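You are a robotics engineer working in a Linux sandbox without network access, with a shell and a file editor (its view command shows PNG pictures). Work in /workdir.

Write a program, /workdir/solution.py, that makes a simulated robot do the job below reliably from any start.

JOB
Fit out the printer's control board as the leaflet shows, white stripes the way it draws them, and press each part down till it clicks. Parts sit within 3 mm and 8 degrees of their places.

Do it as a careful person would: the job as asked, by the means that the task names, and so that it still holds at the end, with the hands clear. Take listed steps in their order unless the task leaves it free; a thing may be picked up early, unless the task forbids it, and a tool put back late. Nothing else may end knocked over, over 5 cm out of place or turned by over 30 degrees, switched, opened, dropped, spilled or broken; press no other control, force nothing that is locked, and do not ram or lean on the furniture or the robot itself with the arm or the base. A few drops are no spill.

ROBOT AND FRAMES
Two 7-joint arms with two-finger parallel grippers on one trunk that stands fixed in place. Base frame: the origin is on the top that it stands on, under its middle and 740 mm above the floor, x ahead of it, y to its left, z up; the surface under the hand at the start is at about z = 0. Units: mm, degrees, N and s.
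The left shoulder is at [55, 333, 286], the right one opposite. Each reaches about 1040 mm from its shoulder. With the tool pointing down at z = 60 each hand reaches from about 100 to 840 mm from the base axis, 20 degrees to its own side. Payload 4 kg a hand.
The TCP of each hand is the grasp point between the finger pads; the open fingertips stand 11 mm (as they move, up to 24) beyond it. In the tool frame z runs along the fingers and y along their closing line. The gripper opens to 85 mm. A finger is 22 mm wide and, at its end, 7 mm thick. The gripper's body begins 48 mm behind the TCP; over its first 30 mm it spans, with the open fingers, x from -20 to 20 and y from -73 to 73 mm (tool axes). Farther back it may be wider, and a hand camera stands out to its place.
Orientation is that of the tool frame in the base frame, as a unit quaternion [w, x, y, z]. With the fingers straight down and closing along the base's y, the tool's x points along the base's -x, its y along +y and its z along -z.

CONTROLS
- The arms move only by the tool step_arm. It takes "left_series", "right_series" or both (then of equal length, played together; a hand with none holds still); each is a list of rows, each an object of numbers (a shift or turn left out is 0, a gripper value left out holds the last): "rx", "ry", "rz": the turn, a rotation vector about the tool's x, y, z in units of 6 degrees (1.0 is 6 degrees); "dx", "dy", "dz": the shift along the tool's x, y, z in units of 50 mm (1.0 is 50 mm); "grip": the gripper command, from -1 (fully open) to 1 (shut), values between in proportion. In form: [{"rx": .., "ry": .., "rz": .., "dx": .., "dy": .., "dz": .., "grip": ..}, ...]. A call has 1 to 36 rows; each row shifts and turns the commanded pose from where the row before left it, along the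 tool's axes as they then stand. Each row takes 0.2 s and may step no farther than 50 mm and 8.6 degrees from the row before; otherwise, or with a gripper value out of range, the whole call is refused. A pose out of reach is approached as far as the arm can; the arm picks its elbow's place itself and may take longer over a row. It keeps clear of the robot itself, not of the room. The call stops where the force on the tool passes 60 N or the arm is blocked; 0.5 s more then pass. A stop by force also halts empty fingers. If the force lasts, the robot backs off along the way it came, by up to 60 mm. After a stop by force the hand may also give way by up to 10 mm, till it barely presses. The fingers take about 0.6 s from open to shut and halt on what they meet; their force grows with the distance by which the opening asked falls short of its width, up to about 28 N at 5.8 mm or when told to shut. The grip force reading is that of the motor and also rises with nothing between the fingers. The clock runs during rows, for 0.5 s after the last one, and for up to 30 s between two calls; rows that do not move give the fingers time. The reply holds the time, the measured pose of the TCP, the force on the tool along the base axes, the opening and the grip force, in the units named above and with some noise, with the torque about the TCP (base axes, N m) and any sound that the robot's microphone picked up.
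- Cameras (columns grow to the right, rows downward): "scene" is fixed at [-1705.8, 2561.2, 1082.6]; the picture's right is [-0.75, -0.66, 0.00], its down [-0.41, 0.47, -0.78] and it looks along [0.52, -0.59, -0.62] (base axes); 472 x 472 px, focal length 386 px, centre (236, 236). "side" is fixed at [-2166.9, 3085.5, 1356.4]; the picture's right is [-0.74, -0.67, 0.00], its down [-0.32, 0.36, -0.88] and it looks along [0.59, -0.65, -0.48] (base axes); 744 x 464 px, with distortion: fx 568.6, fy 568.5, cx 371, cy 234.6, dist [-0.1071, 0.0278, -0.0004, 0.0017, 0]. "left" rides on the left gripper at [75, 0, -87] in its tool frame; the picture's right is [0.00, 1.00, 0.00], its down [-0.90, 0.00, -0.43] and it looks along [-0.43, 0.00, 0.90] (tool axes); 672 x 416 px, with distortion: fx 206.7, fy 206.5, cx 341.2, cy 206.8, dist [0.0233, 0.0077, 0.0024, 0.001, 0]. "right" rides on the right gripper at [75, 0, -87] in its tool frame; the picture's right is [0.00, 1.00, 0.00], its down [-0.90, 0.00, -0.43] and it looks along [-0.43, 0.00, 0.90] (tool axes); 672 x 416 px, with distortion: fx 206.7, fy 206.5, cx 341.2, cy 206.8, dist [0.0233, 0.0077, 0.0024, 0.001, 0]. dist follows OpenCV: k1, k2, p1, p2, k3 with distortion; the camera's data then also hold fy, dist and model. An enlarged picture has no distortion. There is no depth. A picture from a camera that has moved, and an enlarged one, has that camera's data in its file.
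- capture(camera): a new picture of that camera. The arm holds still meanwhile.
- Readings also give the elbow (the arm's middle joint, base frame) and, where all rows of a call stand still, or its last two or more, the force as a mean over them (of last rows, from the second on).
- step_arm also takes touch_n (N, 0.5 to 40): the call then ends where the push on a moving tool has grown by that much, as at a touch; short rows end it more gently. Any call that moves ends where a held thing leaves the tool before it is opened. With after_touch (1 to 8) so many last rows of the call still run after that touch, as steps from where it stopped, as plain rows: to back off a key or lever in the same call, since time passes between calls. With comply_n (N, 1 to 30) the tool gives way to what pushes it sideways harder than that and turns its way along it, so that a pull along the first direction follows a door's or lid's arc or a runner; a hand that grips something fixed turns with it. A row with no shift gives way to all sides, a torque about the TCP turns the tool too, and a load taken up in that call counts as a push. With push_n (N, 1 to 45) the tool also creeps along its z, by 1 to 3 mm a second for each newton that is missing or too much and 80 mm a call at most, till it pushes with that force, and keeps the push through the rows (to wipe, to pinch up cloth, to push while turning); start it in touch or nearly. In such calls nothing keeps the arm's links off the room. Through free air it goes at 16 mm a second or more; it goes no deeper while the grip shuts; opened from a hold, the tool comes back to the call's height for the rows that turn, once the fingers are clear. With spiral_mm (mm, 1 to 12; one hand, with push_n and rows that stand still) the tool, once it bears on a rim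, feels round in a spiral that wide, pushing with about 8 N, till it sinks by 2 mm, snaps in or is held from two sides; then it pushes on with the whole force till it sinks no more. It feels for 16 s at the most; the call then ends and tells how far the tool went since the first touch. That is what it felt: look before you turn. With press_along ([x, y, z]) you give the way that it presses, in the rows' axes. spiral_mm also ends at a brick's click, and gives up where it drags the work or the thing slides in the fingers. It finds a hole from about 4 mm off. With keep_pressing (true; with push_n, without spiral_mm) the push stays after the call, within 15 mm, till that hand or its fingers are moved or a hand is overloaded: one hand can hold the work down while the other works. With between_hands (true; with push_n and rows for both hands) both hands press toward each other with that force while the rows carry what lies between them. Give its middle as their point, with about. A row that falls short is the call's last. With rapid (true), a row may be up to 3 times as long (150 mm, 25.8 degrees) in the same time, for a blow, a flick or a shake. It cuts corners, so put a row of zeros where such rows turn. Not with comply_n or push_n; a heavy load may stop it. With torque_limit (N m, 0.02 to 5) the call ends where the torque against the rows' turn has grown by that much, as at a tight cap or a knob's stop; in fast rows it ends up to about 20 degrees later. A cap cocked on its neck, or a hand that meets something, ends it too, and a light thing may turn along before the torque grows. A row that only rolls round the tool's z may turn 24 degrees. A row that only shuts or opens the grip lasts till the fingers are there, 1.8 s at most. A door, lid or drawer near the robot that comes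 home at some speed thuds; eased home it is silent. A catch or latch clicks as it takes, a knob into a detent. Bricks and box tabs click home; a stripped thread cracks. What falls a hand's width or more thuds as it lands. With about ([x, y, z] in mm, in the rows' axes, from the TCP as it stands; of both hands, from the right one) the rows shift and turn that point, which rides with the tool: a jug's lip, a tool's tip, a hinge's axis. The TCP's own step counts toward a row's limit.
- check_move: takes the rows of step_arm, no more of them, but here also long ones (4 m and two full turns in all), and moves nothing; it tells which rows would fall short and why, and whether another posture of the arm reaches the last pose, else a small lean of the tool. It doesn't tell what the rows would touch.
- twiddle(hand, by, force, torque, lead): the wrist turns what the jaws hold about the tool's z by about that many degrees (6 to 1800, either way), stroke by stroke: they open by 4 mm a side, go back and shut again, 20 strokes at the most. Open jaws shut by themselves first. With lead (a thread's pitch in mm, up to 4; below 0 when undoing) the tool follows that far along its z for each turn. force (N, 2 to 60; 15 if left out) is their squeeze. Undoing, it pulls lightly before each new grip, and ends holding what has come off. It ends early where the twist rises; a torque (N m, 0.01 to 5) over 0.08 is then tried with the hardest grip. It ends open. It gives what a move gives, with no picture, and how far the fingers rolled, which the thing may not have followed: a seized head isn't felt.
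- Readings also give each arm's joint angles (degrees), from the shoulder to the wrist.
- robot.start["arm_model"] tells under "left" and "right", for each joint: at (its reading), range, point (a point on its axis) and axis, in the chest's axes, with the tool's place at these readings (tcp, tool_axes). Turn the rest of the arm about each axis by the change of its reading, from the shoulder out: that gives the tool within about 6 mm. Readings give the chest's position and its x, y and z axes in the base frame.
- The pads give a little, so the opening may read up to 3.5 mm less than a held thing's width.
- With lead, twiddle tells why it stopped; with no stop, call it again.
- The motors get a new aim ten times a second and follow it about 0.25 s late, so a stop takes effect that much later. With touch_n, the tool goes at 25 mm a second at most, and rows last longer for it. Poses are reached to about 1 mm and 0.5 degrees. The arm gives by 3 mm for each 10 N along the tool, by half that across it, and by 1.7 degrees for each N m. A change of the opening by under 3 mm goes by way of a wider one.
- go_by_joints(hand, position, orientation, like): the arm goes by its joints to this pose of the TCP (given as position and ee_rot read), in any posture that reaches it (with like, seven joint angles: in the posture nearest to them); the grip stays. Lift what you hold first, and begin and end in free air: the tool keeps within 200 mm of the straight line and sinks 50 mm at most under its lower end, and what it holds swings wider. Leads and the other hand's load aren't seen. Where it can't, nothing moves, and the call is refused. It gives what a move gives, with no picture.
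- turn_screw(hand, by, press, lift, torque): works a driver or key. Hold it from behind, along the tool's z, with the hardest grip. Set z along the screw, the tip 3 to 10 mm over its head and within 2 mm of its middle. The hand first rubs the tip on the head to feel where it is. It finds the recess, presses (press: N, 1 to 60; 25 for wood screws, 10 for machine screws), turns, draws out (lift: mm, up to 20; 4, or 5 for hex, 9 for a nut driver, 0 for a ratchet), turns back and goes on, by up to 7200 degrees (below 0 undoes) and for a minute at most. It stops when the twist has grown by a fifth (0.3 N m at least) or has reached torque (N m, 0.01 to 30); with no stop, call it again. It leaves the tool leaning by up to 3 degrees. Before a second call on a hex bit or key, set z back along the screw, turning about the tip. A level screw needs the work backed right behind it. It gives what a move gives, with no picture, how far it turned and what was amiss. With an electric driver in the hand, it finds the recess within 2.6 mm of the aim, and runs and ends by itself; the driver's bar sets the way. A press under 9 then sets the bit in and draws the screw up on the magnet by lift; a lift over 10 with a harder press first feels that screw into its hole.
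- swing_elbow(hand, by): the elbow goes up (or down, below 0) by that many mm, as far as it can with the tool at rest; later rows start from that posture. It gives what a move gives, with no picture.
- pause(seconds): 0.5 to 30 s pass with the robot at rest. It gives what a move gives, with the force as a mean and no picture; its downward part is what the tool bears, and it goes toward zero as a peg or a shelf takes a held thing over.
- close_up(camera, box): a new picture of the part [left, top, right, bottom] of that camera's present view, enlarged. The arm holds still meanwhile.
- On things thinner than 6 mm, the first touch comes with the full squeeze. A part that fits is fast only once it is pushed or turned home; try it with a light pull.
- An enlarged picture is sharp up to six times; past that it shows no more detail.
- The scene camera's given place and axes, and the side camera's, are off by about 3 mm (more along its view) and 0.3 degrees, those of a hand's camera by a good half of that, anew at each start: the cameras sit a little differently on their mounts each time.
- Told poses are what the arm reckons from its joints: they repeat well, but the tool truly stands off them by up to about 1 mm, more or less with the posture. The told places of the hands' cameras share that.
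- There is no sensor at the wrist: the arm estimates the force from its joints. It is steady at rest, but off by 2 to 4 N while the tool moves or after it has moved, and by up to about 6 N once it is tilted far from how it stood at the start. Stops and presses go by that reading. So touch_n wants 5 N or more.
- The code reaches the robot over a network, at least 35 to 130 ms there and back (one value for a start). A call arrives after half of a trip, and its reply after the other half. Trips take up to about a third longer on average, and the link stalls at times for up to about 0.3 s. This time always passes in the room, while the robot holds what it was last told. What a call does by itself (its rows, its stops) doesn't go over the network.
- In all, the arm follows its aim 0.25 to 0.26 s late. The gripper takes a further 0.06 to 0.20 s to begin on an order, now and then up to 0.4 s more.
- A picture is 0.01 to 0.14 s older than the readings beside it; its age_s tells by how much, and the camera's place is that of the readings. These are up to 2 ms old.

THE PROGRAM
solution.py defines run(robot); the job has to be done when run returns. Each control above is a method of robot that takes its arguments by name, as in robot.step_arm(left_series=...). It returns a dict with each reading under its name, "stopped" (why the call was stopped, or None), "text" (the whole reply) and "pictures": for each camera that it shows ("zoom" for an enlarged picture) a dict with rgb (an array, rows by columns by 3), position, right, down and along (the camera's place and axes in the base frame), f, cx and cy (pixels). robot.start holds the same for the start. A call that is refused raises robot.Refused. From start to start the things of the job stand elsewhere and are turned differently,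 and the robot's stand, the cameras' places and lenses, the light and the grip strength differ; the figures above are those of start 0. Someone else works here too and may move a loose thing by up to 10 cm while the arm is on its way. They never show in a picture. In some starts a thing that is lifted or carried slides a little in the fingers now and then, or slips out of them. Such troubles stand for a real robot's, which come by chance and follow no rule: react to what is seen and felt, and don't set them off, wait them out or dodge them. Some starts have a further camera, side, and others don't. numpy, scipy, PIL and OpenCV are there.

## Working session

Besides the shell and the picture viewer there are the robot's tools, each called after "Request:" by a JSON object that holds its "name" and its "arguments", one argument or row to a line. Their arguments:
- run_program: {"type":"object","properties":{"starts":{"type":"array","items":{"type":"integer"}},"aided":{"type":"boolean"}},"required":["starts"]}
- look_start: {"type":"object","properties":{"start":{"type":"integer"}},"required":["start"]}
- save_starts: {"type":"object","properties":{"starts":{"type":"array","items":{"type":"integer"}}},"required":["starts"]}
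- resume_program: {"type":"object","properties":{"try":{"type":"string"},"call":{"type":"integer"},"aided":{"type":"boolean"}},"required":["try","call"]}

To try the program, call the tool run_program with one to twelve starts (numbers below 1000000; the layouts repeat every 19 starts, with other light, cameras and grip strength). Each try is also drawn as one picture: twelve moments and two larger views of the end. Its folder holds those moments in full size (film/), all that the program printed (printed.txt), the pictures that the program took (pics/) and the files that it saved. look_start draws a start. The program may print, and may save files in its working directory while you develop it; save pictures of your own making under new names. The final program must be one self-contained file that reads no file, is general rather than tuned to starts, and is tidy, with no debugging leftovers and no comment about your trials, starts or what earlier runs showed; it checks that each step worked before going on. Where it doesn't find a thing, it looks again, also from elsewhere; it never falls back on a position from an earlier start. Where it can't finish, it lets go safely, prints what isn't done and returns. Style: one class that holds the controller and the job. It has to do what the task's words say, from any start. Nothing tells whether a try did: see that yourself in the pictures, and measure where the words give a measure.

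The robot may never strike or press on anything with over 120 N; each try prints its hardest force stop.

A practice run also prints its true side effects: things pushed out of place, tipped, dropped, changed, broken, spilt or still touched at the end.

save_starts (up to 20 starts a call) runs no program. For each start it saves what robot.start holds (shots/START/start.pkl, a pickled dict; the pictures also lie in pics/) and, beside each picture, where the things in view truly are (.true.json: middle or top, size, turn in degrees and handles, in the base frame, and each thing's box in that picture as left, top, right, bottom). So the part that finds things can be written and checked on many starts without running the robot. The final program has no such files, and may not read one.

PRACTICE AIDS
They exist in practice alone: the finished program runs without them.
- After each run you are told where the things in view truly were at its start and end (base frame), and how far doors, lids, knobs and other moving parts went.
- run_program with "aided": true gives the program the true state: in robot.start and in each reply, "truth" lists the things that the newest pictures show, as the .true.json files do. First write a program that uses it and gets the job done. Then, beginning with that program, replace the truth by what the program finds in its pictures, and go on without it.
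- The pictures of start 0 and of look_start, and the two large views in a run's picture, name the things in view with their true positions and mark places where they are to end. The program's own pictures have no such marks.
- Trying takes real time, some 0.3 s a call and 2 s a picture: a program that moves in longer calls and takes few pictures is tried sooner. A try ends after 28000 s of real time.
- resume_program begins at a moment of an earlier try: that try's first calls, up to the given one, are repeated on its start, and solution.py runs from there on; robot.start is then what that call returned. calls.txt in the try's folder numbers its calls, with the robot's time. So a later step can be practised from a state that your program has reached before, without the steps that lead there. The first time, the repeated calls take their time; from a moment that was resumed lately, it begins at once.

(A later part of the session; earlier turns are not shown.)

```bash
cd /workdir && cat src/d_arm.py src/e_paint.py
```

```text
# ------------------------------------------------------------------ arms and collisions

DOWN = np.diag([-1.0, 1.0, -1.0])
SWIVELS = (0, -25, 25, -50, 50)
PAD_WIDTH, PAD_LENGTH = 22.0, 37.5


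def fingertip(gap):
    """How far the fingertips stand beyond the TCP at an opening."""
    return 24.3 - 57.15 + math.sqrt(57.15 ** 2 - (gap / 2 - 5.5) ** 2)


def fingertip_corners(gap):
    return np.array([(x * PAD_WIDTH / 2, y * (gap / 2 + 7), fingertip(gap)) for x in (-1, 1) for y in (-1, 1)])


def hand_model(gap, play=0.0):
    """The gripper with its camera and wrist, in the tool frame, as it opens from gap by play."""
    tip, half, more = fingertip(gap), gap / 2 + play / 4, play / 2
    boxes = [box('hand', 40, 88, -100, -48), box('hand', 76, 76, -150, -100), box('hand', 26, 32, -122, -84, x=-44),
             box('hand', 36, 28, -118, -83, x=80), box('hand', 30, 90, -165, -130, x=53), box('hand', 92, 92, -355, -150)]
    for side in (-1, 1):
        boxes += [box('pad', PAD_WIDTH, 7 + more, tip - PAD_LENGTH, tip, y=side * (half + 3.5)),
                  box('pad', 16, 6.5 + more, tip - PAD_LENGTH, tip - 6, y=side * (half + 10.25)),
                  box('finger', 30, 32 + more, tip - 56, tip - PAD_LENGTH, y=side * (half + 16)),
                  box('finger', 40, 56, tip - 102, tip - 56, y=side * (41 + gap / 12))]
    return model(boxes)


def finger_model(gap):
    """What the hand's own camera sees of it."""
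    return model([one for one in hand_model(gap).boxes if one[0] != 'hand'])


def joint_frames(points, axes, angles):
    """For rows of joint angles, the motion of each link from where it is with all joints at zero."""
    angles = np.atleast_2d(angles)
    frames, frame = [], np.eye(4)
    for point, axis, column in zip(points, axes, angles.T):
        step = np.tile(np.eye(4), (len(angles), 1, 1))
        step[:, :3, :3] = Rotation.from_rotvec(np.outer(column, axis), degrees=True).as_matrix()
        step[:, :3, 3] = point - step[:, :3, :3] @ point
        frame = frame @ step
        frames.append(frame)
    return frames


def read_arm(start, hand):
    """An arm's joints and tool in the base frame, with all joints at zero."""
    told = start['arm_model'][hand]
    chest = pose(start['chest position'], Rotation.from_matrix(np.transpose(start['chest axes'])).as_matrix())
    points, axes = carry(chest, told['point']), unit(told['axis']) @ chest[:3, :3].T
    frames = [frame[0] for frame in joint_frames(points, axes, -np.array(told['at']))]
    tool = chest @ pose(told['tcp'], Rotation.from_matrix(np.transpose(told['tool_axes'])).as_matrix())
    arm = Record(points=np.array([carry(frame, point) for frame, point in zip(frames, points)]),
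                 axes=np.array([frame[:3, :3] @ axis for frame, axis in zip(frames, axes)]),
                 tool=frames[-1] @ tool, limits=np.array(told['range'], float))
    arm.shoulder = np.append(arm.points[0, :2], arm.points[1, 2])
    arm.senses = np.sign(arm.axes[range(7), [2, 1, 2, 1, 2, 1, 2]])
    arm.bends = np.linspace(arm.limits[3, 1], arm.limits[3, 0], 144)
    arm.spans = {}
    for swivel in SWIVELS:
        angles = np.zeros((len(arm.bends), 4))
        angles[:, 2], angles[:, 3] = swivel, arm.bends
        arm.spans[swivel] = joint_frames(arm.points, arm.axes, angles)[3][:, :3] @ np.append(arm.points[5], 1) - arm.shoulder
    return arm


def arm_places(arm, angles):
    """Tool poses, elbows and wrists for rows of joint angles."""
    frames = joint_frames(arm.points, arm.axes, angles)
    return (frames[6] @ arm.tool, frames[2][:, :3] @ np.append(arm.points[3], 1),
            frames[4][:, :3] @ np.append(arm.points[5], 1))


def postures(arm, tools):
    """Elbow-up joint angles that reach each tool pose, and how awkward each is (inf: out of reach)."""
    tools = np.reshape(tools, (-1, 4, 4))
    wrist = tools[:, :3] @ np.append(carry(inverse(arm.tool), arm.points[5]), 1) - arm.shoulder
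    reach = np.linalg.norm(wrist, axis=1)
    results = []
    for swivel, spans in arm.spans.items():
        lengths = np.linalg.norm(spans, axis=1)
        x, y, z = (np.interp(reach, lengths, column) for column in spans.T)
        raised = np.arccos(np.clip(wrist[:, 2] / np.hypot(x, z), -1, 1))
        heading = np.arctan2(wrist[:, 1], wrist[:, 0]) - np.arctan2(y, np.hypot(x, z) * np.sin(raised))
        angles = np.zeros((len(tools), 7))
        angles[:, :2] = np.degrees([heading, raised - np.arctan2(x, z)]).T * arm.senses[:2]
        angles[:, 2], angles[:, 3] = swivel, np.interp(reach, lengths, arm.bends)
        forearm = joint_frames(arm.points, arm.axes, angles[:, :4])[3][:, :3, :3]
        rest = forearm.transpose(0, 2, 1) @ tools[:, :3, :3] @ arm.tool[:3, :3].T
        for sign in (1, -1):
            angles[:, 4:] = arm.senses[4:] * np.degrees([
                np.arctan2(sign * rest[:, 1, 2], sign * rest[:, 0, 2]), sign * np.arccos(np.clip(rest[:, 2, 2], -1, 1)),
                np.arctan2(sign * rest[:, 2, 1], -sign * rest[:, 2, 0])]).T
            results.append(angles.copy())
    angles = np.stack(results, 1)
    spare = np.minimum(angles - arm.limits[:, 0], arm.limits[:, 1] - angles)
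    awkward = (np.square(np.maximum(0, 1 - spare / (25, 25, 25, 14, 30, 20, 30))).sum(2) * 4
               + abs(angles[..., 2]) / 60 + np.square(angles[..., 4] / 130) + (angles[..., 5] < 0) * 0.5
               + 4 * np.square(np.maximum(0, 1 - abs(angles[..., 5]) / 30))
               + 4 * np.square(np.maximum(0, 1 - angles[..., 3] / 40)))
    awkward[(spare < 4).any(2) | (angles[..., 3] < 14)] = np.inf
    return angles, awkward


def solids(shape, frames, margins):
    """A model's boxes at each of some poses, as oriented boxes that want a margin round them."""
    frames = np.reshape(frames, (-1, 1, 4, 4))
    middles = np.column_stack([(shape.low + shape.high) / 2, np.ones(len(shape.low))])
    centres = (frames[..., :3, :] @ middles[..., None])[..., 0]
    count = centres.shape[:2]
    return (centres, np.broadcast_to(frames[..., :3, :3], (*count, 3, 3)),
            np.broadcast_to((shape.high - shape.low) / 2, (*count, 3)), np.broadcast_to(margins, count))


def rods(starts, ends, radius, margin):
    """Oriented boxes round the links from starts to ends."""
    along = unit(ends - starts)
    side = unit(np.cross(along, (0.01, 0.02, 1.0)))
    halves = np.column_stack([np.full((len(along), 2), radius), np.linalg.norm(ends - starts, axis=1) / 2 + radius])
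    return (((starts + ends) / 2)[:, None], np.stack([side, np.cross(along, side), along], -1)[:, None],
            halves[:, None], np.full((len(along), 1), margin))


def together(groups):
    return tuple(np.concatenate(arrays, 1) for arrays in zip(*groups))


def clearance(bodies, obstacles, enough=8.0):
    """For each set of bodies, the least room (up to enough) beyond the margins to the obstacles."""
    centres, axes, halves, margins = bodies
    if len(centres) > 256:
        return np.concatenate([clearance([array[first:first + 256] for array in bodies], obstacles, enough)
                               for first in range(0, len(centres), 256)])
    extent = (abs(axes) @ halves[..., None])[..., 0] + margins[..., None] + enough
    far_centres, far_axes, far_halves, far_margins = (array[0] for array in obstacles)
    far_extent = (abs(far_axes) @ far_halves[..., None])[..., 0] + far_margins[:, None]
    about = np.flatnonzero(((far_centres + far_extent > (centres - extent).min((0, 1), initial=np.inf))
                            & (far_centres - far_extent < (centres + extent).max((0, 1), initial=-np.inf))).all(1))
    near = np.ones((*margins.shape, len(about)), bool)
    for k in range(3):
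        near &= abs(centres[..., k, None] - far_centres[about, k]) < extent[..., k, None] + far_extent[about, k]
    row, body, other = np.nonzero(near)
    other, own = about[other], axes[row, body].transpose(0, 2, 1)
    turned, offset = own @ far_axes[other], own @ (far_centres[other] - centres[row, body])[..., None]
    spare, theirs = margins[row, body] + far_margins[other], turned.transpose(0, 2, 1)

    def gaps_along(lines, some):
        lengths = np.linalg.norm(lines, axis=2)
        gaps = (abs(lines @ offset[some]) - abs(lines) @ halves[row[some], body[some], :, None]
                - abs(lines @ turned[some]) @ far_halves[other[some], :, None])[..., 0]
        return np.where(lengths > 1e-3, gaps / np.maximum(lengths, 1e-3), -np.inf).max(1, initial=-np.inf) - spare[some]

    gaps = gaps_along(np.concatenate([np.broadcast_to(np.eye(3), theirs.shape), theirs], 1), slice(None))
    close = gaps < enough
    gaps[close] = np.maximum(gaps[close], gaps_along(np.concatenate([np.cross(axis, theirs[close]) for axis in np.eye(3)], 1), close))
    result = np.full(len(centres), enough)
    np.minimum.at(result, row, gaps)
    return result


def grasps(body):
    """The ways to pinch a part's body: tool poses in its frame, widths, and a cost for a poor hold."""
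    tools, widths, costs = [], [], []
    for axis, sign, lean in itertools.product(np.flatnonzero(body.size[:2] < 60), (1, -1), range(-180, 180, 15)):
        width, length, height = body.size[[axis, 1 - axis, 2]]
        closing = sign * np.eye(3)[axis]
        axes = np.column_stack([np.cross(closing, -Z), closing, -Z]) @ turn(Y, lean)
        along, up = (line.ravel() for line in np.meshgrid(*(np.arange(0.25, size, 0.5) - size / 2 for size in (length, height))))
        face = (np.outer(along, np.eye(3)[1 - axis]) + np.outer(up, Z)) @ axes
        for side, depth in itertools.product(np.arange(-9, 9.1, 3 if length > 6 else 0.75),
                                             np.arange(-6, min(12, face[:, 2].max() + 2), 0.7)):
            pinched = (abs(face[:, 0] - side) < PAD_WIDTH / 2) & (face[:, 2] < depth)
            area = pinched.sum() / 4
            if area > 14 and depth - face[pinched, 2].min() > 2.6:
                tools.append(pose(body.middle + axes @ (side, 0, depth - fingertip(width)), axes))
                widths.append(width)
                costs.append(150 / area + abs(along[pinched].mean()) / 3 + abs(side) / 30 + 0.3 * axis)
    return Record(tools=np.array(tools), widths=np.array(widths), costs=np.array(costs))


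def rests(solid):
    """The poses at which a part can be left to stand or lie on the bench, each with a cost for how easily it topples."""
    found = []
    for rotation in [np.eye(3)] + [turn(axis, 90) for axis in (X, -X, Y, -Y)]:
        corners = (solid.corners - solid.middle) @ rotation.T
        feet = corners[corners[:, 2] < corners[:, 2].min() + 0.1]
        slimness = np.ptp(corners[:, 2]) / np.ptp(feet[:, :2], axis=0).min()
        if slimness < 5:
            found.append((pose(-rotation @ solid.middle - feet[0, 2] * Z, rotation), slimness ** 2 / 12))
    return found


# ------------------------------------------------------------------ colours
# Tones are hue, saturation and brightness, balanced so that the bench and the lightest things keep their colours.

BENCH_COLOUR, LIGHT_COLOUR = np.array([0.762, 0.895, 1.0]), np.array([1.6, 1.555, 1.43])
ANY_HUE = (-180, 360)
PAINTS = {
    'bench': ((192, 217), (0.15, 0.32), (0.3, 1.35)),
    'blue': ((205, 232), (0.34, 2), (0.3, 9)),
    'green': ((110, 170), (0.2, 2), (0.15, 9)),
    'red': ((-15, 11), (0.25, 2), (0.2, 9)),
    'orange': ((12, 33), (0.38, 2), (0.2, 9)),
    'yellow': ((35, 60), (0.42, 2), (0.4, 9)),
    'purple': ((245, 295), (0.2, 2), (0.15, 9)),
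    'brass': ((28, 62), (0.08, 0.6), (0.45, 9)),
    'tray': ((20, 65), (0.055, 0.28), (0.6, 9)),
    'black': (ANY_HUE, (-1, 0.2), (-1, 0.58)),
    'grey': (ANY_HUE, (-1, 0.11), (0.45, 1.35)),
    'pale': (ANY_HUE, (-1, 0.11), (0.7, 1.8)),
    'steel': (ANY_HUE, (-1, 0.14), (0.45, 9)),
    'plate': (ANY_HUE, (-1, 0.14), (0.45, 9)),
    'glare': (ANY_HUE, (-1, 0.24), (0.7, 9)),
    'white': (ANY_HUE, (-1, 0.16), (1.15, 9)),
}


def anchor_colours(views):
    """The commonest bluish colour in some pictures, and that of their lightest things."""
    logs = np.log(np.vstack([view.rgb[::8, ::8].reshape(-1, 3) for view in views]) + 6.0)
    tints, blueness = logs - logs.mean(1, keepdims=True), logs[:, 2] - logs[:, 0]
    colour = np.median(logs[blueness > np.percentile(blueness, 80)], 0)
    for _ in range(5):
        alike = (np.linalg.norm(tints - colour + colour.mean(), axis=1) < 0.06) & (abs(logs.mean(1) - colour.mean()) < 0.4)
        colour = np.median(logs[alike], 0)
    lightest = logs[np.argsort(logs.mean(1))[int(0.95 * len(logs)):]]
    return np.exp(colour), np.exp(np.median(lightest, 0))


def tones_of(view, anchors):
    bench, light = anchors
    colours = cv2.GaussianBlur(np.float32(view.rgb), (0, 0), 0.7) + 6
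    gains = np.log(BENCH_COLOUR / bench), np.log(LIGHT_COLOUR / light)
    lightness = np.clip((colours.mean(2, keepdims=True) - bench.mean()) / (light.mean() - bench.mean()), 0, 1)
    balanced = (colours * np.exp(gains[0] + lightness * (gains[1] - gains[0]))).astype(np.float32)
    tones = cv2.cvtColor(balanced, cv2.COLOR_RGB2HSV)
    tones[..., 0] = (tones[..., 0] + 35) % 360 - 35
    return tones


def share(tones, paint):
    """How well each pixel's tone suits a paint, from 0 to 1."""
    if ' or ' in paint:
        return np.maximum.reduce([share(tones, one) for one in paint.split(' or ')])
    result = 1.0
    for k, ((low, high), softness) in enumerate(zip(PAINTS[paint], (10, 0.06, 0.2))):
        result = result * np.clip(np.minimum(tones[..., k] - low, high - tones[..., k]) / softness + 0.5, 0, 1)
    return result


def paint_of(name, colour):
    return name.replace('own', colour)


def silhouette(view, shape, frame, margin, boxes=None):
    """The pixels that a model's boxes, grown by a margin, cover."""
    mask = np.zeros(view.rgb.shape[:2], np.uint8)
    grown = carry(frame, shape.corners.reshape(-1, 8, 3) + margin * (2 * CORNERS - 1))
    for corners in grown if boxes is None else grown[boxes]:
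        depth = (corners - view.pose[:3, 3]) @ view.pose[:3, 2] - 20
        ahead, behind = np.nonzero(np.outer(depth > 0, depth <= 0))
        cuts = corners[ahead] + (corners[behind] - corners[ahead]) * (depth[ahead] / (depth[ahead] - depth[behind]))[:, None]
        if depth.max() > 0:
            outline = project(view, np.vstack([corners[depth > 0], cuts]))
            cv2.fillConvexPoly(mask, cv2.convexHull(outline.astype(np.int32)), 1)
    return mask.view(bool)


def bare_board(view, frame):
    """For the paints of the board, how well each pixel suits it: the plate doesn't show through the circuit board,
    and what is lighter than that is round about, but for its lettering, lies on it."""
    top = silhouette(view, model([PCB]), frame, -0.7)
    bare = top & ~silhouette(view, model(SOCKETS), frame, 1.0) & (share(view.tones, 'green or glare') > 0.5)
    if bare.sum() < 100:
        return {}
    shades, pixel = np.log(view.tones[..., 2] + 0.05), pixel_size(view, carry(frame, PCB_TOP * Z))
    filled = np.clip(np.where(bare, shades, np.median(shades[bare])) * 50 + 150, 0, 255).astype(np.uint8)
    around = cv2.medianBlur(cv2.resize(filled, None, fx=pixel / 2, fy=pixel / 2, interpolation=cv2.INTER_NEAREST), 25)
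    lighter = shades - (cv2.resize(around, shades.shape[::-1]) - 150.0) / 50
    even = np.clip(2.5 - lighter / LIGHTER, 0, 1)
    return {'plate': ~top, PCB[0]: np.where(top & ~silhouette(view, LETTERING, frame, 0.8), even, 1).astype(np.float32)}
LIGHTER=0.12

# ------------------------------------------------------------------ the plan of the bench
# A plan is an array with a row for each CELL mm along y and a column for each along x.

CELL = 2.0
PLAN_X, PLAN_Y = np.arange(0, 860, CELL), np.arange(-780, 1100, CELL)


def plan_to_picture(view, height):
    lens = np.array([[view.fx, 0, view.cx], [0, view.fy, view.cy], [0, 0, 1]])
    return lens @ inverse(view.pose)[:3] @ np.array([[CELL, 0, PLAN_X[0]], [0, CELL, PLAN_Y[0]], [0, 0, height], [0, 0, 1]])


def plan_of(view, image, height):
    """An image of a view laid on the level plane at a height; NaN where it doesn't reach."""
    return cv2.warpPerspective(image.astype(np.float32), plan_to_picture(view, height), (len(PLAN_X), len(PLAN_Y)),
                               flags=cv2.INTER_LINEAR | cv2.WARP_INVERSE_MAP, borderValue=np.nan)


def paint_plan(views, paint, height):
    """How much of a paint the views show, on average, at each place at a height."""
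    total, count = 0.0, 1e-3
    for view in views:
        plan = plan_of(view, share(view.tones, paint), height)
        total, count = total + np.nan_to_num(plan), count + np.isfinite(plan)
    return (total / count).astype(np.float32)


def locate(views, shape, colour):
    """Some poses at which a big flat model, with bare bench round it, matches the paints from above, and how well."""
    ring = 8.0
    step = 2 * CELL
    reach = math.ceil((np.hypot(*shape.size[:2]) / 2 + ring) / step)
    line = np.arange(-2 * reach, 2 * reach + 1) * CELL
    spots = np.stack([*np.meshgrid(line, line), np.full((len(line),) * 2, 100.0)], -1)
    distance, which, _ = cast(shape, spots.reshape(-1, 3), np.tile(-Z, (spots[..., 0].size, 1)))
    paints = np.where(np.isfinite(distance), np.array([paint_of(name, colour) for name in shape.paints])[which], '')
    paints[(paints == '') & (abs(spots[..., :2]) < shape.size[:2] / 2 + ring).all(-1).ravel()] = 'bench'
    layers = []
    for paint in set(paints) - {''}:
        mask = paints == paint
        height = np.median(np.maximum(0, 100 - distance[mask]))
        layers.append((cv2.pyrDown(paint_plan(views, paint, height)), mask.reshape(len(line), -1) / np.float32(mask.sum() ** 0.75)))
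    yaws, scores, found = np.arange(0, 360, 5), [], []
    for yaw in yaws:
        rotation = cv2.getRotationMatrix2D((2 * reach, 2 * reach), -int(yaw), 1)
        scores.append(sum(cv2.filter2D(plan, -1, cv2.pyrDown(cv2.warpAffine(kernel, rotation, kernel.shape)),
                                       borderType=cv2.BORDER_CONSTANT) for plan, kernel in layers))
    scores = np.array(scores) * 4 / sum(kernel.sum() for _, kernel in layers)
    while len(found) < 3:
        k, row, column = np.unravel_index(scores.argmax(), scores.shape)
        found.append((pose((PLAN_X[2 * column], PLAN_Y[2 * row], 0), turn(Z, yaws[k])), scores.max()))
        scores[:, max(0, row - 20):row + 20, max(0, column - 20):column + 20] = 0
    return found


def rectangles(mask):
    """Covers a mask with rectangles: first row, first column, rows and columns of each."""
    left = mask.copy()
    for row, column in np.argwhere(mask):
        if left[row, column]:
            columns = np.argmin(np.append(mask[row, column:], False))
            rows = np.argmin(np.append(mask[row:, column:column + columns].all(1), False))
            left[row:row + rows, column:column + columns] = False
            yield row, column, rows, columns


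def opened(mask, size):
    """The parts of a plan's mask that are at least so many mm wide."""
    square = np.ones((int(size / CELL) | 1,) * 2, np.uint8)
    return cv2.morphologyEx(mask.astype(np.uint8), cv2.MORPH_OPEN, square).view(bool)


def boxes_over(heights):
    """Boxes that cover a plan of heights."""
    heights, step = ndimage.maximum_filter(heights, 3)[1::3, 1::3], 3 * CELL
    levels = (0, 14, 24, 40, 60, 85, 110, 140, 170, 200, 235, 275, 360)
    return [box('', columns * step, rows * step, 0, top, PLAN_X[1] + (column + (columns - 1) / 2) * step,
                PLAN_Y[1] + (row + (rows - 1) / 2) * step)
            for below, top in zip(levels, levels[1:]) if ((heights > below) & (heights <= top)).any()
            for row, column, rows, columns in rectangles(heights > below)]


def big_heights(big, lofty, board):
    """How tall the big things of a plan may be. The one that stands by the board is the leaflet, which leans back.

    lofty is what shows well above the bench: it adds things whose sides mirror the bench.
    """
    patches, count = ndimage.label(big)
    leaflet = np.zeros(big.shape, bool)
    if count and board is not None:
        nearness = 1 / (100 + np.hypot(PLAN_X - board[0, 3], PLAN_Y[:, None] - board[1, 3])) ** 2
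        leaflet = patches == 1 + np.argmax(ndimage.sum(nearness, patches, range(1, count + 1)))
    index, others = np.arange(len(PLAN_X)), big & ~leaflet
    depth = CELL * (index - np.maximum.accumulate(np.where(leaflet, 0, index), 1))
    lofty = opened(lofty, 30) & ndimage.maximum_filter(others, (int(260 / CELL), int(30 / CELL)))
    return np.maximum.reduce([np.minimum(2.05 * depth + 5, 275) * leaflet, 140 * ndimage.maximum_filter(others | lofty, 5),
                              360 * ndimage.binary_dilation(opened(others, 100), iterations=15, mask=others)])


def bench_outline(bare):
    """From the plan of bare bench: the plan of the whole bench top, and the pose of the wall behind it."""
    patches = ndimage.label(opened(bare, 14))[0]
    rows, columns = np.nonzero((patches > 0) & (np.bincount(patches.ravel())[patches] * CELL ** 2 > 12000))
    hull = cv2.convexHull(np.column_stack([columns, rows]).astype(np.int32))[:, 0]
    sides = np.roll(hull, -1, 0) - hull
    far = (sides[:, 1] - 5 * abs(sides[:, 0])).argmax()
    slope = sides[far, 0] / sides[far, 1]
    corner = round(hull[far, 0] - slope * hull[far, 1])
    top = cv2.fillConvexPoly(np.zeros(bare.shape, np.uint8), cv2.convexHull(np.vstack([hull, (corner, 0)]).astype(np.int32)), 1)
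    return ndimage.binary_erosion(top, iterations=3), pose((PLAN_X[0] + CELL * corner, PLAN_Y[0], 0), turn(Z, -math.degrees(slope)))
```

```bash
cd /workdir && cat src/f_match.py src/m_motion.py
```

```text
# ------------------------------------------------------------------ telling a part and its pose

PATCH, SPINS = 32, 36


def templates(shape):
    """How a model looks from all round: the axes of each look in its frame, and a mask for each paint."""
    heights = np.linspace(-1, 1, 242)[1:-1]
    around = np.arange(len(heights)) * math.pi * (3 - math.sqrt(5))
    level = np.sqrt(1 - heights ** 2)
    axes = np.array([aligning(Z, along) for along in np.column_stack([level * np.cos(around), level * np.sin(around), heights])])
    cell = np.linalg.norm(shape.size) / (PATCH - 3)
    line = (np.arange(PATCH) - (PATCH - 1) / 2) * cell
    grid = np.stack([*np.meshgrid(line, line), np.full((PATCH, PATCH), -100)], -1).reshape(-1, 3)
    labels = []
    for look in axes:
        distance, which, _ = cast(shape, shape.middle + grid @ look.T, np.tile(look[:, 2], (len(grid), 1)))
        labels.append(np.where(np.isfinite(distance), np.array(shape.paints)[which], ''))
    return Record(axes=axes, cell=cell, masks={paint: (np.array(labels) == paint).astype(np.float32) for paint in set(shape.paints)})


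def evidence(painted, usual):
    """How much more each pixel speaks for a paint than for the background, from -1 to 1.

    usual is how well the background explains each pixel, and NaN where nothing can be told.
    """
    return np.nan_to_num(np.log((painted + 0.1) / (usual + 0.1)) / math.log(11))


def likely_poses(view, point, kind, colour, count):
    """The poses near a point at which a part best explains a view, each with the area (mm2) that speaks for it."""
    looks, room = kind.templates, 6
    axes = aligning(view.pose[:3, 2], point - view.pose[:3, 3]) @ view.pose[:3, :3]
    side = PATCH + 2 * room
    line = (np.arange(3 * side) - (3 * side - 1) / 2) * looks.cell / 2
    pixels = project(view, point + np.stack(np.meshgrid(line, line), -1) @ axes[:, :2].T)
    tones, usual = sample(view.tones, pixels), np.where(inside(view, pixels), sample(view.usual, pixels), np.nan)
    scores = 0.0
    for paint, masks in looks.masks.items():
        image = cv2.blur(evidence(share(tones, paint_of(paint, colour)), usual).astype(np.float32), (3, 3))
        spun = []
        for spin in range(SPINS):
            linear = 2 * turn(Z, 360 * spin / SPINS)[:2, :2]
            matrix = np.column_stack([linear, (3 * side - 1) / 2 - linear.sum(1) * (side - 1) / 2])
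            spun.append(cv2.warpAffine(image, matrix, (side, side), flags=cv2.INTER_LINEAR | cv2.WARP_INVERSE_MAP))
        windows = np.lib.stride_tricks.sliding_window_view(np.array(spun), (PATCH, PATCH), (1, 2))
        scores = scores + windows.reshape(-1, PATCH * PATCH) @ masks.T
    scores = scores.reshape(SPINS, -1, len(looks.axes)) * looks.cell ** 2
    shifts, scores = scores.argmax(1).ravel(), scores.max(1).ravel()
    spins = np.array([axes @ turn(Z, 360 * spin / SPINS) for spin in range(SPINS)])
    rotations = (spins[:, None] @ looks.axes.transpose(0, 2, 1)).reshape(-1, 3, 3)
    ranks, found = scores + 0.05 * abs(scores.max()) * (abs(rotations[:, 2]).max(1) > 0.985), []
    while len(found) < count:
        best = ranks.argmax()
        row, column = divmod(shifts[best], 2 * room + 1)
        middle = point + spins[best // len(looks.axes)] @ (column - room, row - room, 0) * looks.cell
        found.append((pose(middle - rotations[best] @ kind.looks.middle, rotations[best]), scores[best]))
        for same in kind.turns:
            ranks[np.einsum('nij,ij->n', rotations, rotations[best] @ same[:3, :3]) > 2.75] = -np.inf
    return found


def paint_match(view, shape, frame, colour, unexplained=0.0):
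    """How well a view bears out a model at a pose: by its paints (-1 to 1), and by the shades of its faces (0 to 1).

    unexplained is the area (mm2) of the blob that the model should account for.
    """
    outline = project(view, carry(frame, shape.corners))
    grid = np.stack(np.meshgrid(*np.linspace(outline.min(0), outline.max(0), 60).T), -1)
    rays = rays_through(view, grid).reshape(-1, 3) @ frame[:3, :3]
    distance, which, face = cast(shape, carry(inverse(frame), view.pose[:3, 3]), rays)
    tones, usual = sample(view.tones, grid).reshape(-1, 3), sample(view.usual, grid).ravel()
    seen = np.isfinite(distance + usual) & inside(view, grid).ravel()
    if seen.sum() < 20:
        return 0.0, 0.0
    tones, usual, which, face = tones[seen], usual[seen], which[seen], face[seen]
    paints, index = np.unique(shape.paints, return_inverse=True)
    speaking = sum(evidence(share(tones[index[which] == k], paint_of(paint, colour)), usual[index[which] == k]).sum()
                   for k, paint in enumerate(paints))
    cell = np.ptp(outline, axis=0).prod() * (pixel_size(view, carry(frame, shape.middle)) / 59) ** 2
    possible = max(evidence(1.0, usual).sum(), unexplained / cell, 0.3 * len(usual))
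    tops = np.unique(shape.high[:, 2], return_inverse=True)[1]
    groups = np.unique((tops[which] * len(paints) + index[which]) * 6 + face, return_inverse=True)[1]
    shades = np.log(tones[:, 2] + 0.1)
    means = np.bincount(groups, shades) / np.bincount(groups)
    return max(-1.0, speaking / possible), means[groups].var() / (shades.var() + 0.003)


def own_colour(view, shape, frame, colour):
    """How well a colour suits the faces of a model that bear the part's own, from 0 to 1; 0 where few of them show."""
    outline = project(view, carry(frame, shape.corners))
    grid = np.stack(np.meshgrid(*np.linspace(outline.min(0), outline.max(0), 60).T), -1)
    distance, which, _ = cast(shape, carry(inverse(frame), view.pose[:3, 3]), rays_through(view, grid).reshape(-1, 3) @ frame[:3, :3])
    own = np.isfinite(distance) & (np.array(shape.paints)[which] == 'own')
    return float(share(sample(view.tones, grid).reshape(-1, 3)[own], colour).mean()) if own.sum() > 400 else 0.0


def blob_near(view, point):
    """The pixels of what the background doesn't explain at a point, thin lines left out."""
    pixel = pixel_size(view, point)
    disc = cv2.getStructuringElement(cv2.MORPH_ELLIPSE, (int(2.2 / pixel) | 1,) * 2)
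    mask = cv2.morphologyEx(((view.usual < 0.5) & view.ground).astype(np.uint8), cv2.MORPH_OPEN, disc)
    patches = ndimage.label(cv2.morphologyEx(mask, cv2.MORPH_CLOSE, disc))[0]
    rows, columns = np.nonzero(patches)
    nearness = np.exp(-np.square((np.column_stack([columns, rows]) - project(view, point)) * pixel / 12).sum(1))
    weights = np.bincount(patches[rows, columns], nearness, minlength=1) * pixel ** 2
    return (patches == weights.argmax()) & (weights.max() > 3)


def laid_flat(kind, frame):
    """The nearest pose at which a face of a part's body is level."""
    up = abs(frame[2, :3]).argmax()
    rotation = aligning(frame[:3, up] * np.sign(frame[2, up]), Z) @ frame[:3, :3]
    return pose(carry(frame, kind.body.middle) - rotation @ kind.body.middle, rotation)


def look_alikes(kind, frame):
    """The poses at which a part's body has about the same outline as at this one."""
    body, rotations = kind.body, []
    for other in Rotation.create_group('O').as_matrix():
        fresh = not any(np.allclose(other, known @ same[:3, :3]) for known in rotations for same in kind.turns)
        if fresh and np.allclose(abs(other) @ body.size, body.size, rtol=0.2):
            rotations.append(other)
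    return [frame @ pose(body.middle - rotation @ body.middle, rotation) for rotation in rotations]


def stripe_turn(view, kind, frame):
    """The turn about its z that puts a part's stripe, if it has one, where a view shows it; None where that isn't plain."""
    if 'white' not in kind.looks.paints:
        return pose()
    if angle(frame[:3, 2], view.pose[:3, 3] - frame[:3, 3]) > 75:
        return None
    stripe = kind.looks.paints.index('white')
    low, high = kind.looks.low[stripe], kind.looks.high[stripe]
    edge, outward = min(low[1], high[1], key=abs), np.sign(low[1])
    spots = np.array([[(x, edge + outward * y, high[2]) for x in np.linspace(0.8 * low[0], 0.8 * high[0], 15)]
                      for y in (1.2, 0.7, -0.7, -1.2)])
    turns = [pose(rotation=turn(Z, yaw)) for yaw in range(0, 360, 90 if np.ptp(kind.body.size[:2]) < 1 else 180)]
    shades = np.log([sample(view.rgb, project(view, carry(frame @ one, spots))).min(-1) + 6 for one in turns])
    contrasts = np.median(shades[:, :2].mean(1) - shades[:, 2:].mean(1), 1)
    second, best = np.sort(contrasts)[-2:]
    return turns[contrasts.argmax()] if best > max(0.18, second + 0.1) else None


def squeezed(kind, hold):
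    """How a part that lay at a pose in the tool's frame sits once the pads have shut on it."""
    across = abs(hold[1, :3]).argmax()
    rotation = aligning(hold[:3, across] * np.sign(hold[1, across]), Y) @ hold[:3, :3]
    return pose(carry(hold, kind.body.middle) * (1, 0, 1) - rotation @ kind.body.middle, rotation)


def fit_in_fingers(view, kind, colour, hold):
    """A held part's pose in the tool's frame, and how firm that fit is. hold is where it was; it may have slid since."""
    back, middle = inverse(view.tool), carry(hold, kind.body.middle)
    local = Record(**{**vars(view), 'pose': back @ view.pose})
    occluders = [(shape, back @ frame) for shape, frame in view.occluders]
    across = unit(np.cross(Y, middle - local.pose[:3, 3]))

    def fitted(shift, lean, freedom, reaches):
        start = pose(middle + shift * across, turn(Y, lean)) @ shifted(hold, -middle)
        frame = refine([local], kind.looks, start, freedom, reaches, occluders)[0]
        firm = firmness(local, kind.looks, frame, occluders, ways=[90], unseen=0.5)
        change = 0.03 * np.linalg.norm(carry(frame, kind.body.middle) - middle) + 0.008 * apart(hold, frame)[1]
        shades = paint_match(view, kind.looks, view.tool @ frame, colour)[1]
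        return Record(frame=frame, firm=firm, rank=firm + 0.4 * shades - change)

    answers = [fitted(0, 0, (0.3, 0.3, 0.3, 0.4, 0.4, 0.4), (0.8, 0.6, 0.4))]
    answers[0].rank += 0.1
    if answers[0].firm < 0.8:
        answers += [fitted(shift, lean, (0.8, 0.3, 0.8, 0.5, 3, 0.5), (1.2, 0.8, 0.5, 0.4))
                    for shift in (0, -1.2, 1.2, -2.5, 2.5, -4.5, 4.5, -6.5, 6.5) for lean in (0, -8, 8, -16, 16, -26, 26)]
    best = max(answers, key=lambda one: one.rank)
    return best.frame, best.firm

# ------------------------------------------------------------------ the controller and the job

HANDS = ('left', 'right')
OTHER = {'left': 'right', 'right': 'left'}
SIDE = {'left': 1, 'right': -1}
WIDE_OPEN = 85.0
MOST_LEAN = 68.0
HOVER = 45.0
PLAY = 4.5
STAGE_COST = 3.0
PLAIN = 0.72
SURVEY_STATIONS = {'left': ((720, 90), (380, 90), (700, -90), (400, -90)),
                   'right': ((-380, -90), (-60, -90), (-420, 90), (-100, 90))}
SURVEY_SHIFTS = ((390, 0), (340, 60), (420, -50))
JOINT_SWEEPS = np.array([1, 1, 0.7, 0.7, 0.4, 0.5, 0.2])
HAND_MARGINS = {'pad': 0.0, 'finger': 2.0, 'hand': 6.0}


def fixture(boxes, margin, frame=None):
    return Record(shape=model(boxes or [box('', 1, 1, -2, -1)]), frame=pose() if frame is None else frame, margin=margin)


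class BoardFitter:
    """Finds the parts, brings each into a hold that suits its place, and presses it home."""

    def __init__(self, robot):
        self.robot = robot
        self.state = robot.start
        self.arms = {hand: read_arm(robot.start, hand) for hand in HANDS}
        self.aim = {hand: self.tool(hand) for hand in HANDS}
        self.lens = {hand: self.view_from(robot.start['pictures'][hand]) for hand in HANDS}
        self.mount = {hand: inverse(self.tool(hand)) @ self.lens[hand].pose for hand in HANDS}
        self.mount_error = {hand: pose() for hand in HANDS}
        self.held = {hand: None for hand in HANDS}
        self.random = np.random.default_rng(0)
        self.board, self.dropped, self.loosened = None, False, False
        self.parts = [Record(name=f'{colour} {name}', colour=colour, kind=KINDS[name], kind_name=name, step=step,
                             seat=pose(seat), frame=None, last=None, sure=True, merit=1.0, fitted=False, turned=pose(),
                             shunned=0.0, staged=0, nudged=0)
                      for step, entries in enumerate(STEPS) for colour, name, seat in entries]
        for one in KINDS.values():
            one.grasps, one.rests, one.templates = grasps(one.body), rests(one.solid), templates(one.looks)
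        self.anchors, self.trays, self.no_parts, self.sounds, self.surveys = {}, [], [], [], 0
        self.ground = np.ones((len(PLAN_Y), len(PLAN_X)), bool)
        self.litter = ~self.ground
        self.bare = self.blobs = self.places = self.lost_at = self.working = None
        self.fixtures = {
            'bench': fixture([box('', 3000, 3000, -50, 0)], -0.5),
            'columns': fixture([box('', 90, 90, 0, 335, *arm.shoulder[:2]) for arm in self.arms.values()], 10.0),
            'mast': fixture([box('', 110, 110, 0, 900, 0)], 10.0),
            'beyond': fixture([box('', 3000, 400, 0, 2000, 0, y) for y in (PLAN_Y[0] - 180, PLAN_Y[-1] + 200)]
                              + [box('', 400, 3000, 0, 2000, -450)], 0.0),
            'unseen': fixture([box('', 900, 3000, 0, 110, 550), box('', 500, 3000, 0, 280, 800)], 10.0)}

    # -------------------------------------------------------------- readings

    def heed(self, reply):
        """Notes the sounds that a reply tells of."""
        for line in reply['text'].splitlines():
            self.sounds += [sound for sound in ('snap', 'pop') if line.startswith('heard') and sound in line]
            self.loosened |= line.startswith('heard') and 'pop' in line
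        return reply

    def tool(self, hand):
        w, x, y, z = self.state[hand + '_ee_rot']
        return pose(self.state[hand + '_position'], Rotation.from_quat((x, y, z, w)).as_matrix())

    def joints(self, hand):
        return np.array(self.state[hand + '_joint angles'], float)

    def gap(self, hand):
        return self.state[hand + '_finger_gap']

    def force(self, hand):
        return np.array(self.state[hand + '_contact_force'], float)

    @staticmethod
    def view_from(picture):
        axes = Rotation.from_matrix(np.transpose([picture['right'], picture['down'], picture['along']])).as_matrix()
        return Record(rgb=np.array(picture['rgb'], np.uint8), pose=pose(picture['position'], axes),
                      fx=picture['f'], fy=picture.get('fy', picture['f']),
                      cx=picture['cx'] - 0.5, cy=picture['cy'] - 0.5, dist=picture.get('dist'))

    def camera(self, hand, tool):
        """The whole view that a hand's camera has at a tool pose."""
        return Record(**{**vars(self.lens[hand]), 'pose': tool @ self.mount_error[hand] @ self.mount[hand]})

    def zoom(self, hand, window):
        """An enlarged picture of a part of the camera's view."""
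        reply = self.heed(self.robot.close_up(camera=hand, box=[int(round(edge)) for edge in window]))
        view = self.view_from(reply['pictures']['zoom'])
        view.tool = pose(self.state[hand + '_position'], view.pose[:3, :3] @ self.mount[hand][:3, :3].T)
        view.hand, view.gap = hand, self.gap(hand)
        view.pose = view.tool @ self.mount_error[hand] @ self.mount[hand]
        return view

    def look_at(self, hand, points):
        """The largest picture that holds all of these points."""
        camera = self.camera(hand, self.tool(hand))
        size = np.array(camera.rgb.shape[1::-1], float)
        pixels = project(camera, points)
        half = size / 2 * np.clip((np.ptp(pixels, axis=0) / size).max(), 1 / 6, 1)
        centre = np.clip((pixels.min(0) + pixels.max(0)) / 2, half, size - half)
        return self.zoom(hand, [*(centre - half), *(centre + half)])

    # -------------------------------------------------------------- keeping clear

    def links(self, hand, angles):
        _, elbows, wrists = arm_places(self.arms[hand], angles)
        return together([rods(elbows, wrists, 42, 10), rods(0.6 * self.arms[hand].shoulder + 0.4 * elbows, elbows, 45, 10)])

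    def arm_bodies(self, hand, angles, gap):
        return together([self.hand_bodies(arm_places(self.arms[hand], angles)[0], gap), self.links(hand, angles)])

    @staticmethod
    def hand_bodies(tools, gap, play=0.0):
        shape = hand_model(gap, play)
        return solids(shape, tools, [HAND_MARGINS[paint] for paint in shape.paints])

    def scenery(self):
        """The trays and the board, each with its pose."""
        return self.trays + ([] if self.board is None else [(BOARD, self.board)])

    def obstacles(self, without=(), idle=None):
        """All that stands in the way, but for some parts; with idle, also that arm as it stands."""
        groups = [solids(thing.shape, thing.frame, thing.margin) for thing in self.fixtures.values()]
        groups += [solids(shape, frame, 0.3) for shape, frame in self.scenery()]
        for part in self.parts:
            if part.frame is not None and part not in without:
                groups.append(solids(part.kind.solid, part.frame, 0.5 if part.fitted else 1.5))
        if idle:
            *arm, margins = self.arm_bodies(idle, self.joints(idle), self.gap(idle))
            groups.append((*arm, margins + 25))
        return together(groups)

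    def room(self, hand, angles, obstacles):
        """The room that an arm and its load have in each of some postures."""
        bodies, load = self.arm_bodies(hand, angles, self.gap(hand)), self.held[hand]
        if load:
            bodies = together([bodies, solids(load.part.kind.solid, arm_places(self.arms[hand], angles)[0] @ load.hold, 2.0)])
        return clearance(bodies, obstacles, 14.0)

    def passable(self, hand, start, goal, obstacles):
        """Whether a joint move keeps clear of everything, allowing for tight spots at its two ends."""
        room = self.room(hand, np.linspace(start, goal, 2 + int(abs(goal - start) @ JOINT_SWEEPS / 1.5)), obstacles)
        ramp = 0.7 * np.arange(len(room)) - 1.5
        return (room >= np.minimum(12.0, np.minimum(room[0] + ramp, room[-1] + ramp[::-1]))).all()

    def waypoints(self, hand, start, goal):
        """Postures through which a way round may lead: above and behind the straight one, and some at random."""
        arm, found = self.arms[hand], []
        for angles in np.linspace(start, goal, 5):
            tool = arm_places(arm, angles)[0][0]
            inward = unit((arm.shoulder - tool[:3, 3]) * (1, 1, 0))
            options, awkward = postures(arm, [
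                pose(tool[:3, 3] + lift * Z + pull * inward, rotation) for lift in (30, 70, 140, 220, 320) for pull in (-80, 0, 80, 180)
                for rotation in (tool[:3, :3], aligning(tool[:3, 2], -Z) @ tool[:3, :3])])
            distance = np.where(np.isfinite(awkward), abs(options - angles).sum(2), np.inf)
            found += list(options[np.arange(len(options)), distance.argmin(1)][np.isfinite(distance.min(1))])
        scatter = np.linspace(start, goal, 150) + self.random.normal(size=(150, 7)) * (25, 25, 12, 25, 30, 30, 50)
        return np.vstack([*found, scatter.clip(arm.limits[:, 0] + 10, arm.limits[:, 1] - 10)])

    def find_route(self, hand, goal):
        """Postures that lead clear of everything from the present one to goal, or None."""
        start, obstacles = self.joints(hand), self.obstacles(idle=OTHER[hand])
        if self.passable(hand, start, goal, obstacles):
            return [start, goal]
        nodes = self.waypoints(hand, start, goal)
        room = self.room(hand, nodes, obstacles)
        nodes, tight = np.vstack([start, goal, nodes[room > 8]]), np.append([0, 0], 14 - room[room > 8])
        lengths = abs(nodes[:, None] - nodes) @ JOINT_SWEEPS + 12 + 3 * (tight[:, None] + tight)
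        checked = set()
        while len(checked) < 400:
            before = dijkstra(lengths, indices=1, return_predecessors=True)[1]
            if before[0] < 0:
                break
            route = [0]
            while route[-1] != 1:
                route.append(before[route[-1]])
            for a, b in [leg for leg in zip(route, route[1:]) if leg not in checked]:
                checked.add((a, b))
                if not self.passable(hand, nodes[a], nodes[b], obstacles):
                    lengths[a, b] = lengths[b, a] = 0
                    for near, far in ((a, b), (b, a)):
                        lengths[near] += 20 * (lengths[near] > 0) * (abs(nodes - nodes[far]) @ JOINT_SWEEPS < 25)
                        lengths[:, near] = lengths[near]
                    break
            else:
                return list(nodes[route])
        return None

    def hops(self, hand, start, goal):
        """Cuts a joint move into pieces over which the tool keeps near its straight line."""
        places = arm_places(self.arms[hand], np.linspace(start, goal, 17))[0][:, :3, 3]
        stray = np.linalg.norm(places - np.linspace(places[0], places[-1], 17), axis=1).max()
        if stray < 120 and places[:, 2].min() > min(places[0, 2], places[-1, 2]) - 25:
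            return [goal]
        return self.hops(hand, start, (start + goal) / 2) + self.hops(hand, (start + goal) / 2, goal)

    # -------------------------------------------------------------- moving

    def travel(self, hand, target):
        """Takes the tool through free air to a pose, in a good posture. Tells whether it got there."""
        arm = self.arms[hand]
        options, awkward = postures(arm, target)
        cost = awkward[0] + abs(options[0] - self.joints(hand)).max(1) / 120
        cost[clearance(self.arm_bodies(hand, options[0], self.gap(hand)), self.obstacles(idle=OTHER[hand])) < -1] = np.inf
        for choice in np.argsort(cost)[:min(3, np.isfinite(cost).sum())]:
            route = self.find_route(hand, options[0, choice])
            if route is None:
                continue
            stops = [stop for a, b in zip(route, route[1:]) if abs(b - a).max() > 1 for stop in self.hops(hand, a, b)]
            tools = [arm_places(arm, stop)[0][0] for stop in stops[:-1]] + [target]
            try:
                return all(self.go_warily(hand, tool, stop) for tool, stop in zip(tools, stops or [route[-1]]))
            except self.robot.Refused:
                continue
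        return False

    def go(self, hand, target, like):
        x, y, z, w = Rotation.from_matrix(target[:3, :3]).as_quat().tolist()
        self.state = self.heed(self.robot.go_by_joints(hand=hand, position=target[:3, 3].tolist(),
                                                       orientation=[w, x, y, z], like=like.tolist()))
        return self.arrived(hand, target)

    def go_warily(self, hand, target, like):
        """Goes by joints; where the hand meets something, it goes back and keeps off that place from then on."""
        before, posture = self.tool(hand), self.joints(hand)
        if self.go(hand, target, like):
            return True
        if 'force' in str(self.state['stopped']) or 'blocked' in str(self.state['stopped']):
            place = self.tool(hand)
            self.go(hand, before, posture)
            if apart(place, before)[0] > 60:
                self.fixtures[f'met {len(self.fixtures)}'] = fixture(hand_model(self.gap(hand)).boxes, 0.0, place)
        return False

    def arrived(self, hand, target):
        """Keeps track of the pose that the arm is aiming for, and tells whether the move ran through."""
        distance, turned = apart(target, self.tool(hand))
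        through = not self.state['stopped'] and distance < 4 + np.linalg.norm(self.force(hand)) and turned < 8
        self.aim[hand] = target if through else self.tool(hand)
        return through

    def slide(self, hand, target, pace=20.0, **stops):
        """Moves the tool straight to a pose, pace mm a row. Tells whether it got there."""
        start = self.aim[hand]
        distance, turned = apart(start, target)
        count = max(1, math.ceil(distance / pace), math.ceil(turned / 6))
        spin = start[:3, :3].T @ turn_between(start, target) / count
        rows = []
        for k in range(count):
            axes = start[:3, :3] @ Rotation.from_rotvec(k * spin, degrees=True).as_matrix()
            shift = axes.T @ (target[:3, 3] - start[:3, 3]) / count
            rows.append(dict(zip(('dx', 'dy', 'dz', 'rx', 'ry', 'rz'), [*(shift / 50).tolist(), *(spin / 6).tolist()])))
        for first in range(0, count, 36):
            self.state = self.heed(self.robot.step_arm(**{hand + '_series': rows[first:first + 36]}, **stops))
            if self.state['stopped']:
                break
        return self.arrived(hand, target)

    def set_gap(self, hand, gap):
        grip = float(np.clip(1 - 2 * gap / WIDE_OPEN, -1, 1))
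        self.state = self.heed(self.robot.step_arm(**{hand + '_series': [{'grip': grip}]}))

    def park(self, hand):
        """Takes an arm out to its own side, where the other has the bench to itself."""
        place = self.arms[hand].shoulder * (1, 1, 0) + (0, SIDE[hand] * 290, 330)
        if np.linalg.norm(self.tool(hand)[:3, 3] - place) < 30:
            return
        targets = [pose(place, turn(Z, yaw) @ DOWN) for yaw in range(0, 360, 30)]
        options, awkward = postures(self.arms[hand], targets)
        cost = (awkward + abs(options - self.joints(hand)).sum(2) / 100).min(1)
        for _ in range(3):
            if any(self.travel(hand, targets[k]) for k in np.argsort(cost)[:3]):
                break
            self.slide(hand, self.backed_off(self.aim[hand], 60), 10, touch_n=10)

    def use(self, hand):
        """Makes way for a hand."""
        if self.working != hand:
            self.park(OTHER[hand])
            self.working = hand
```

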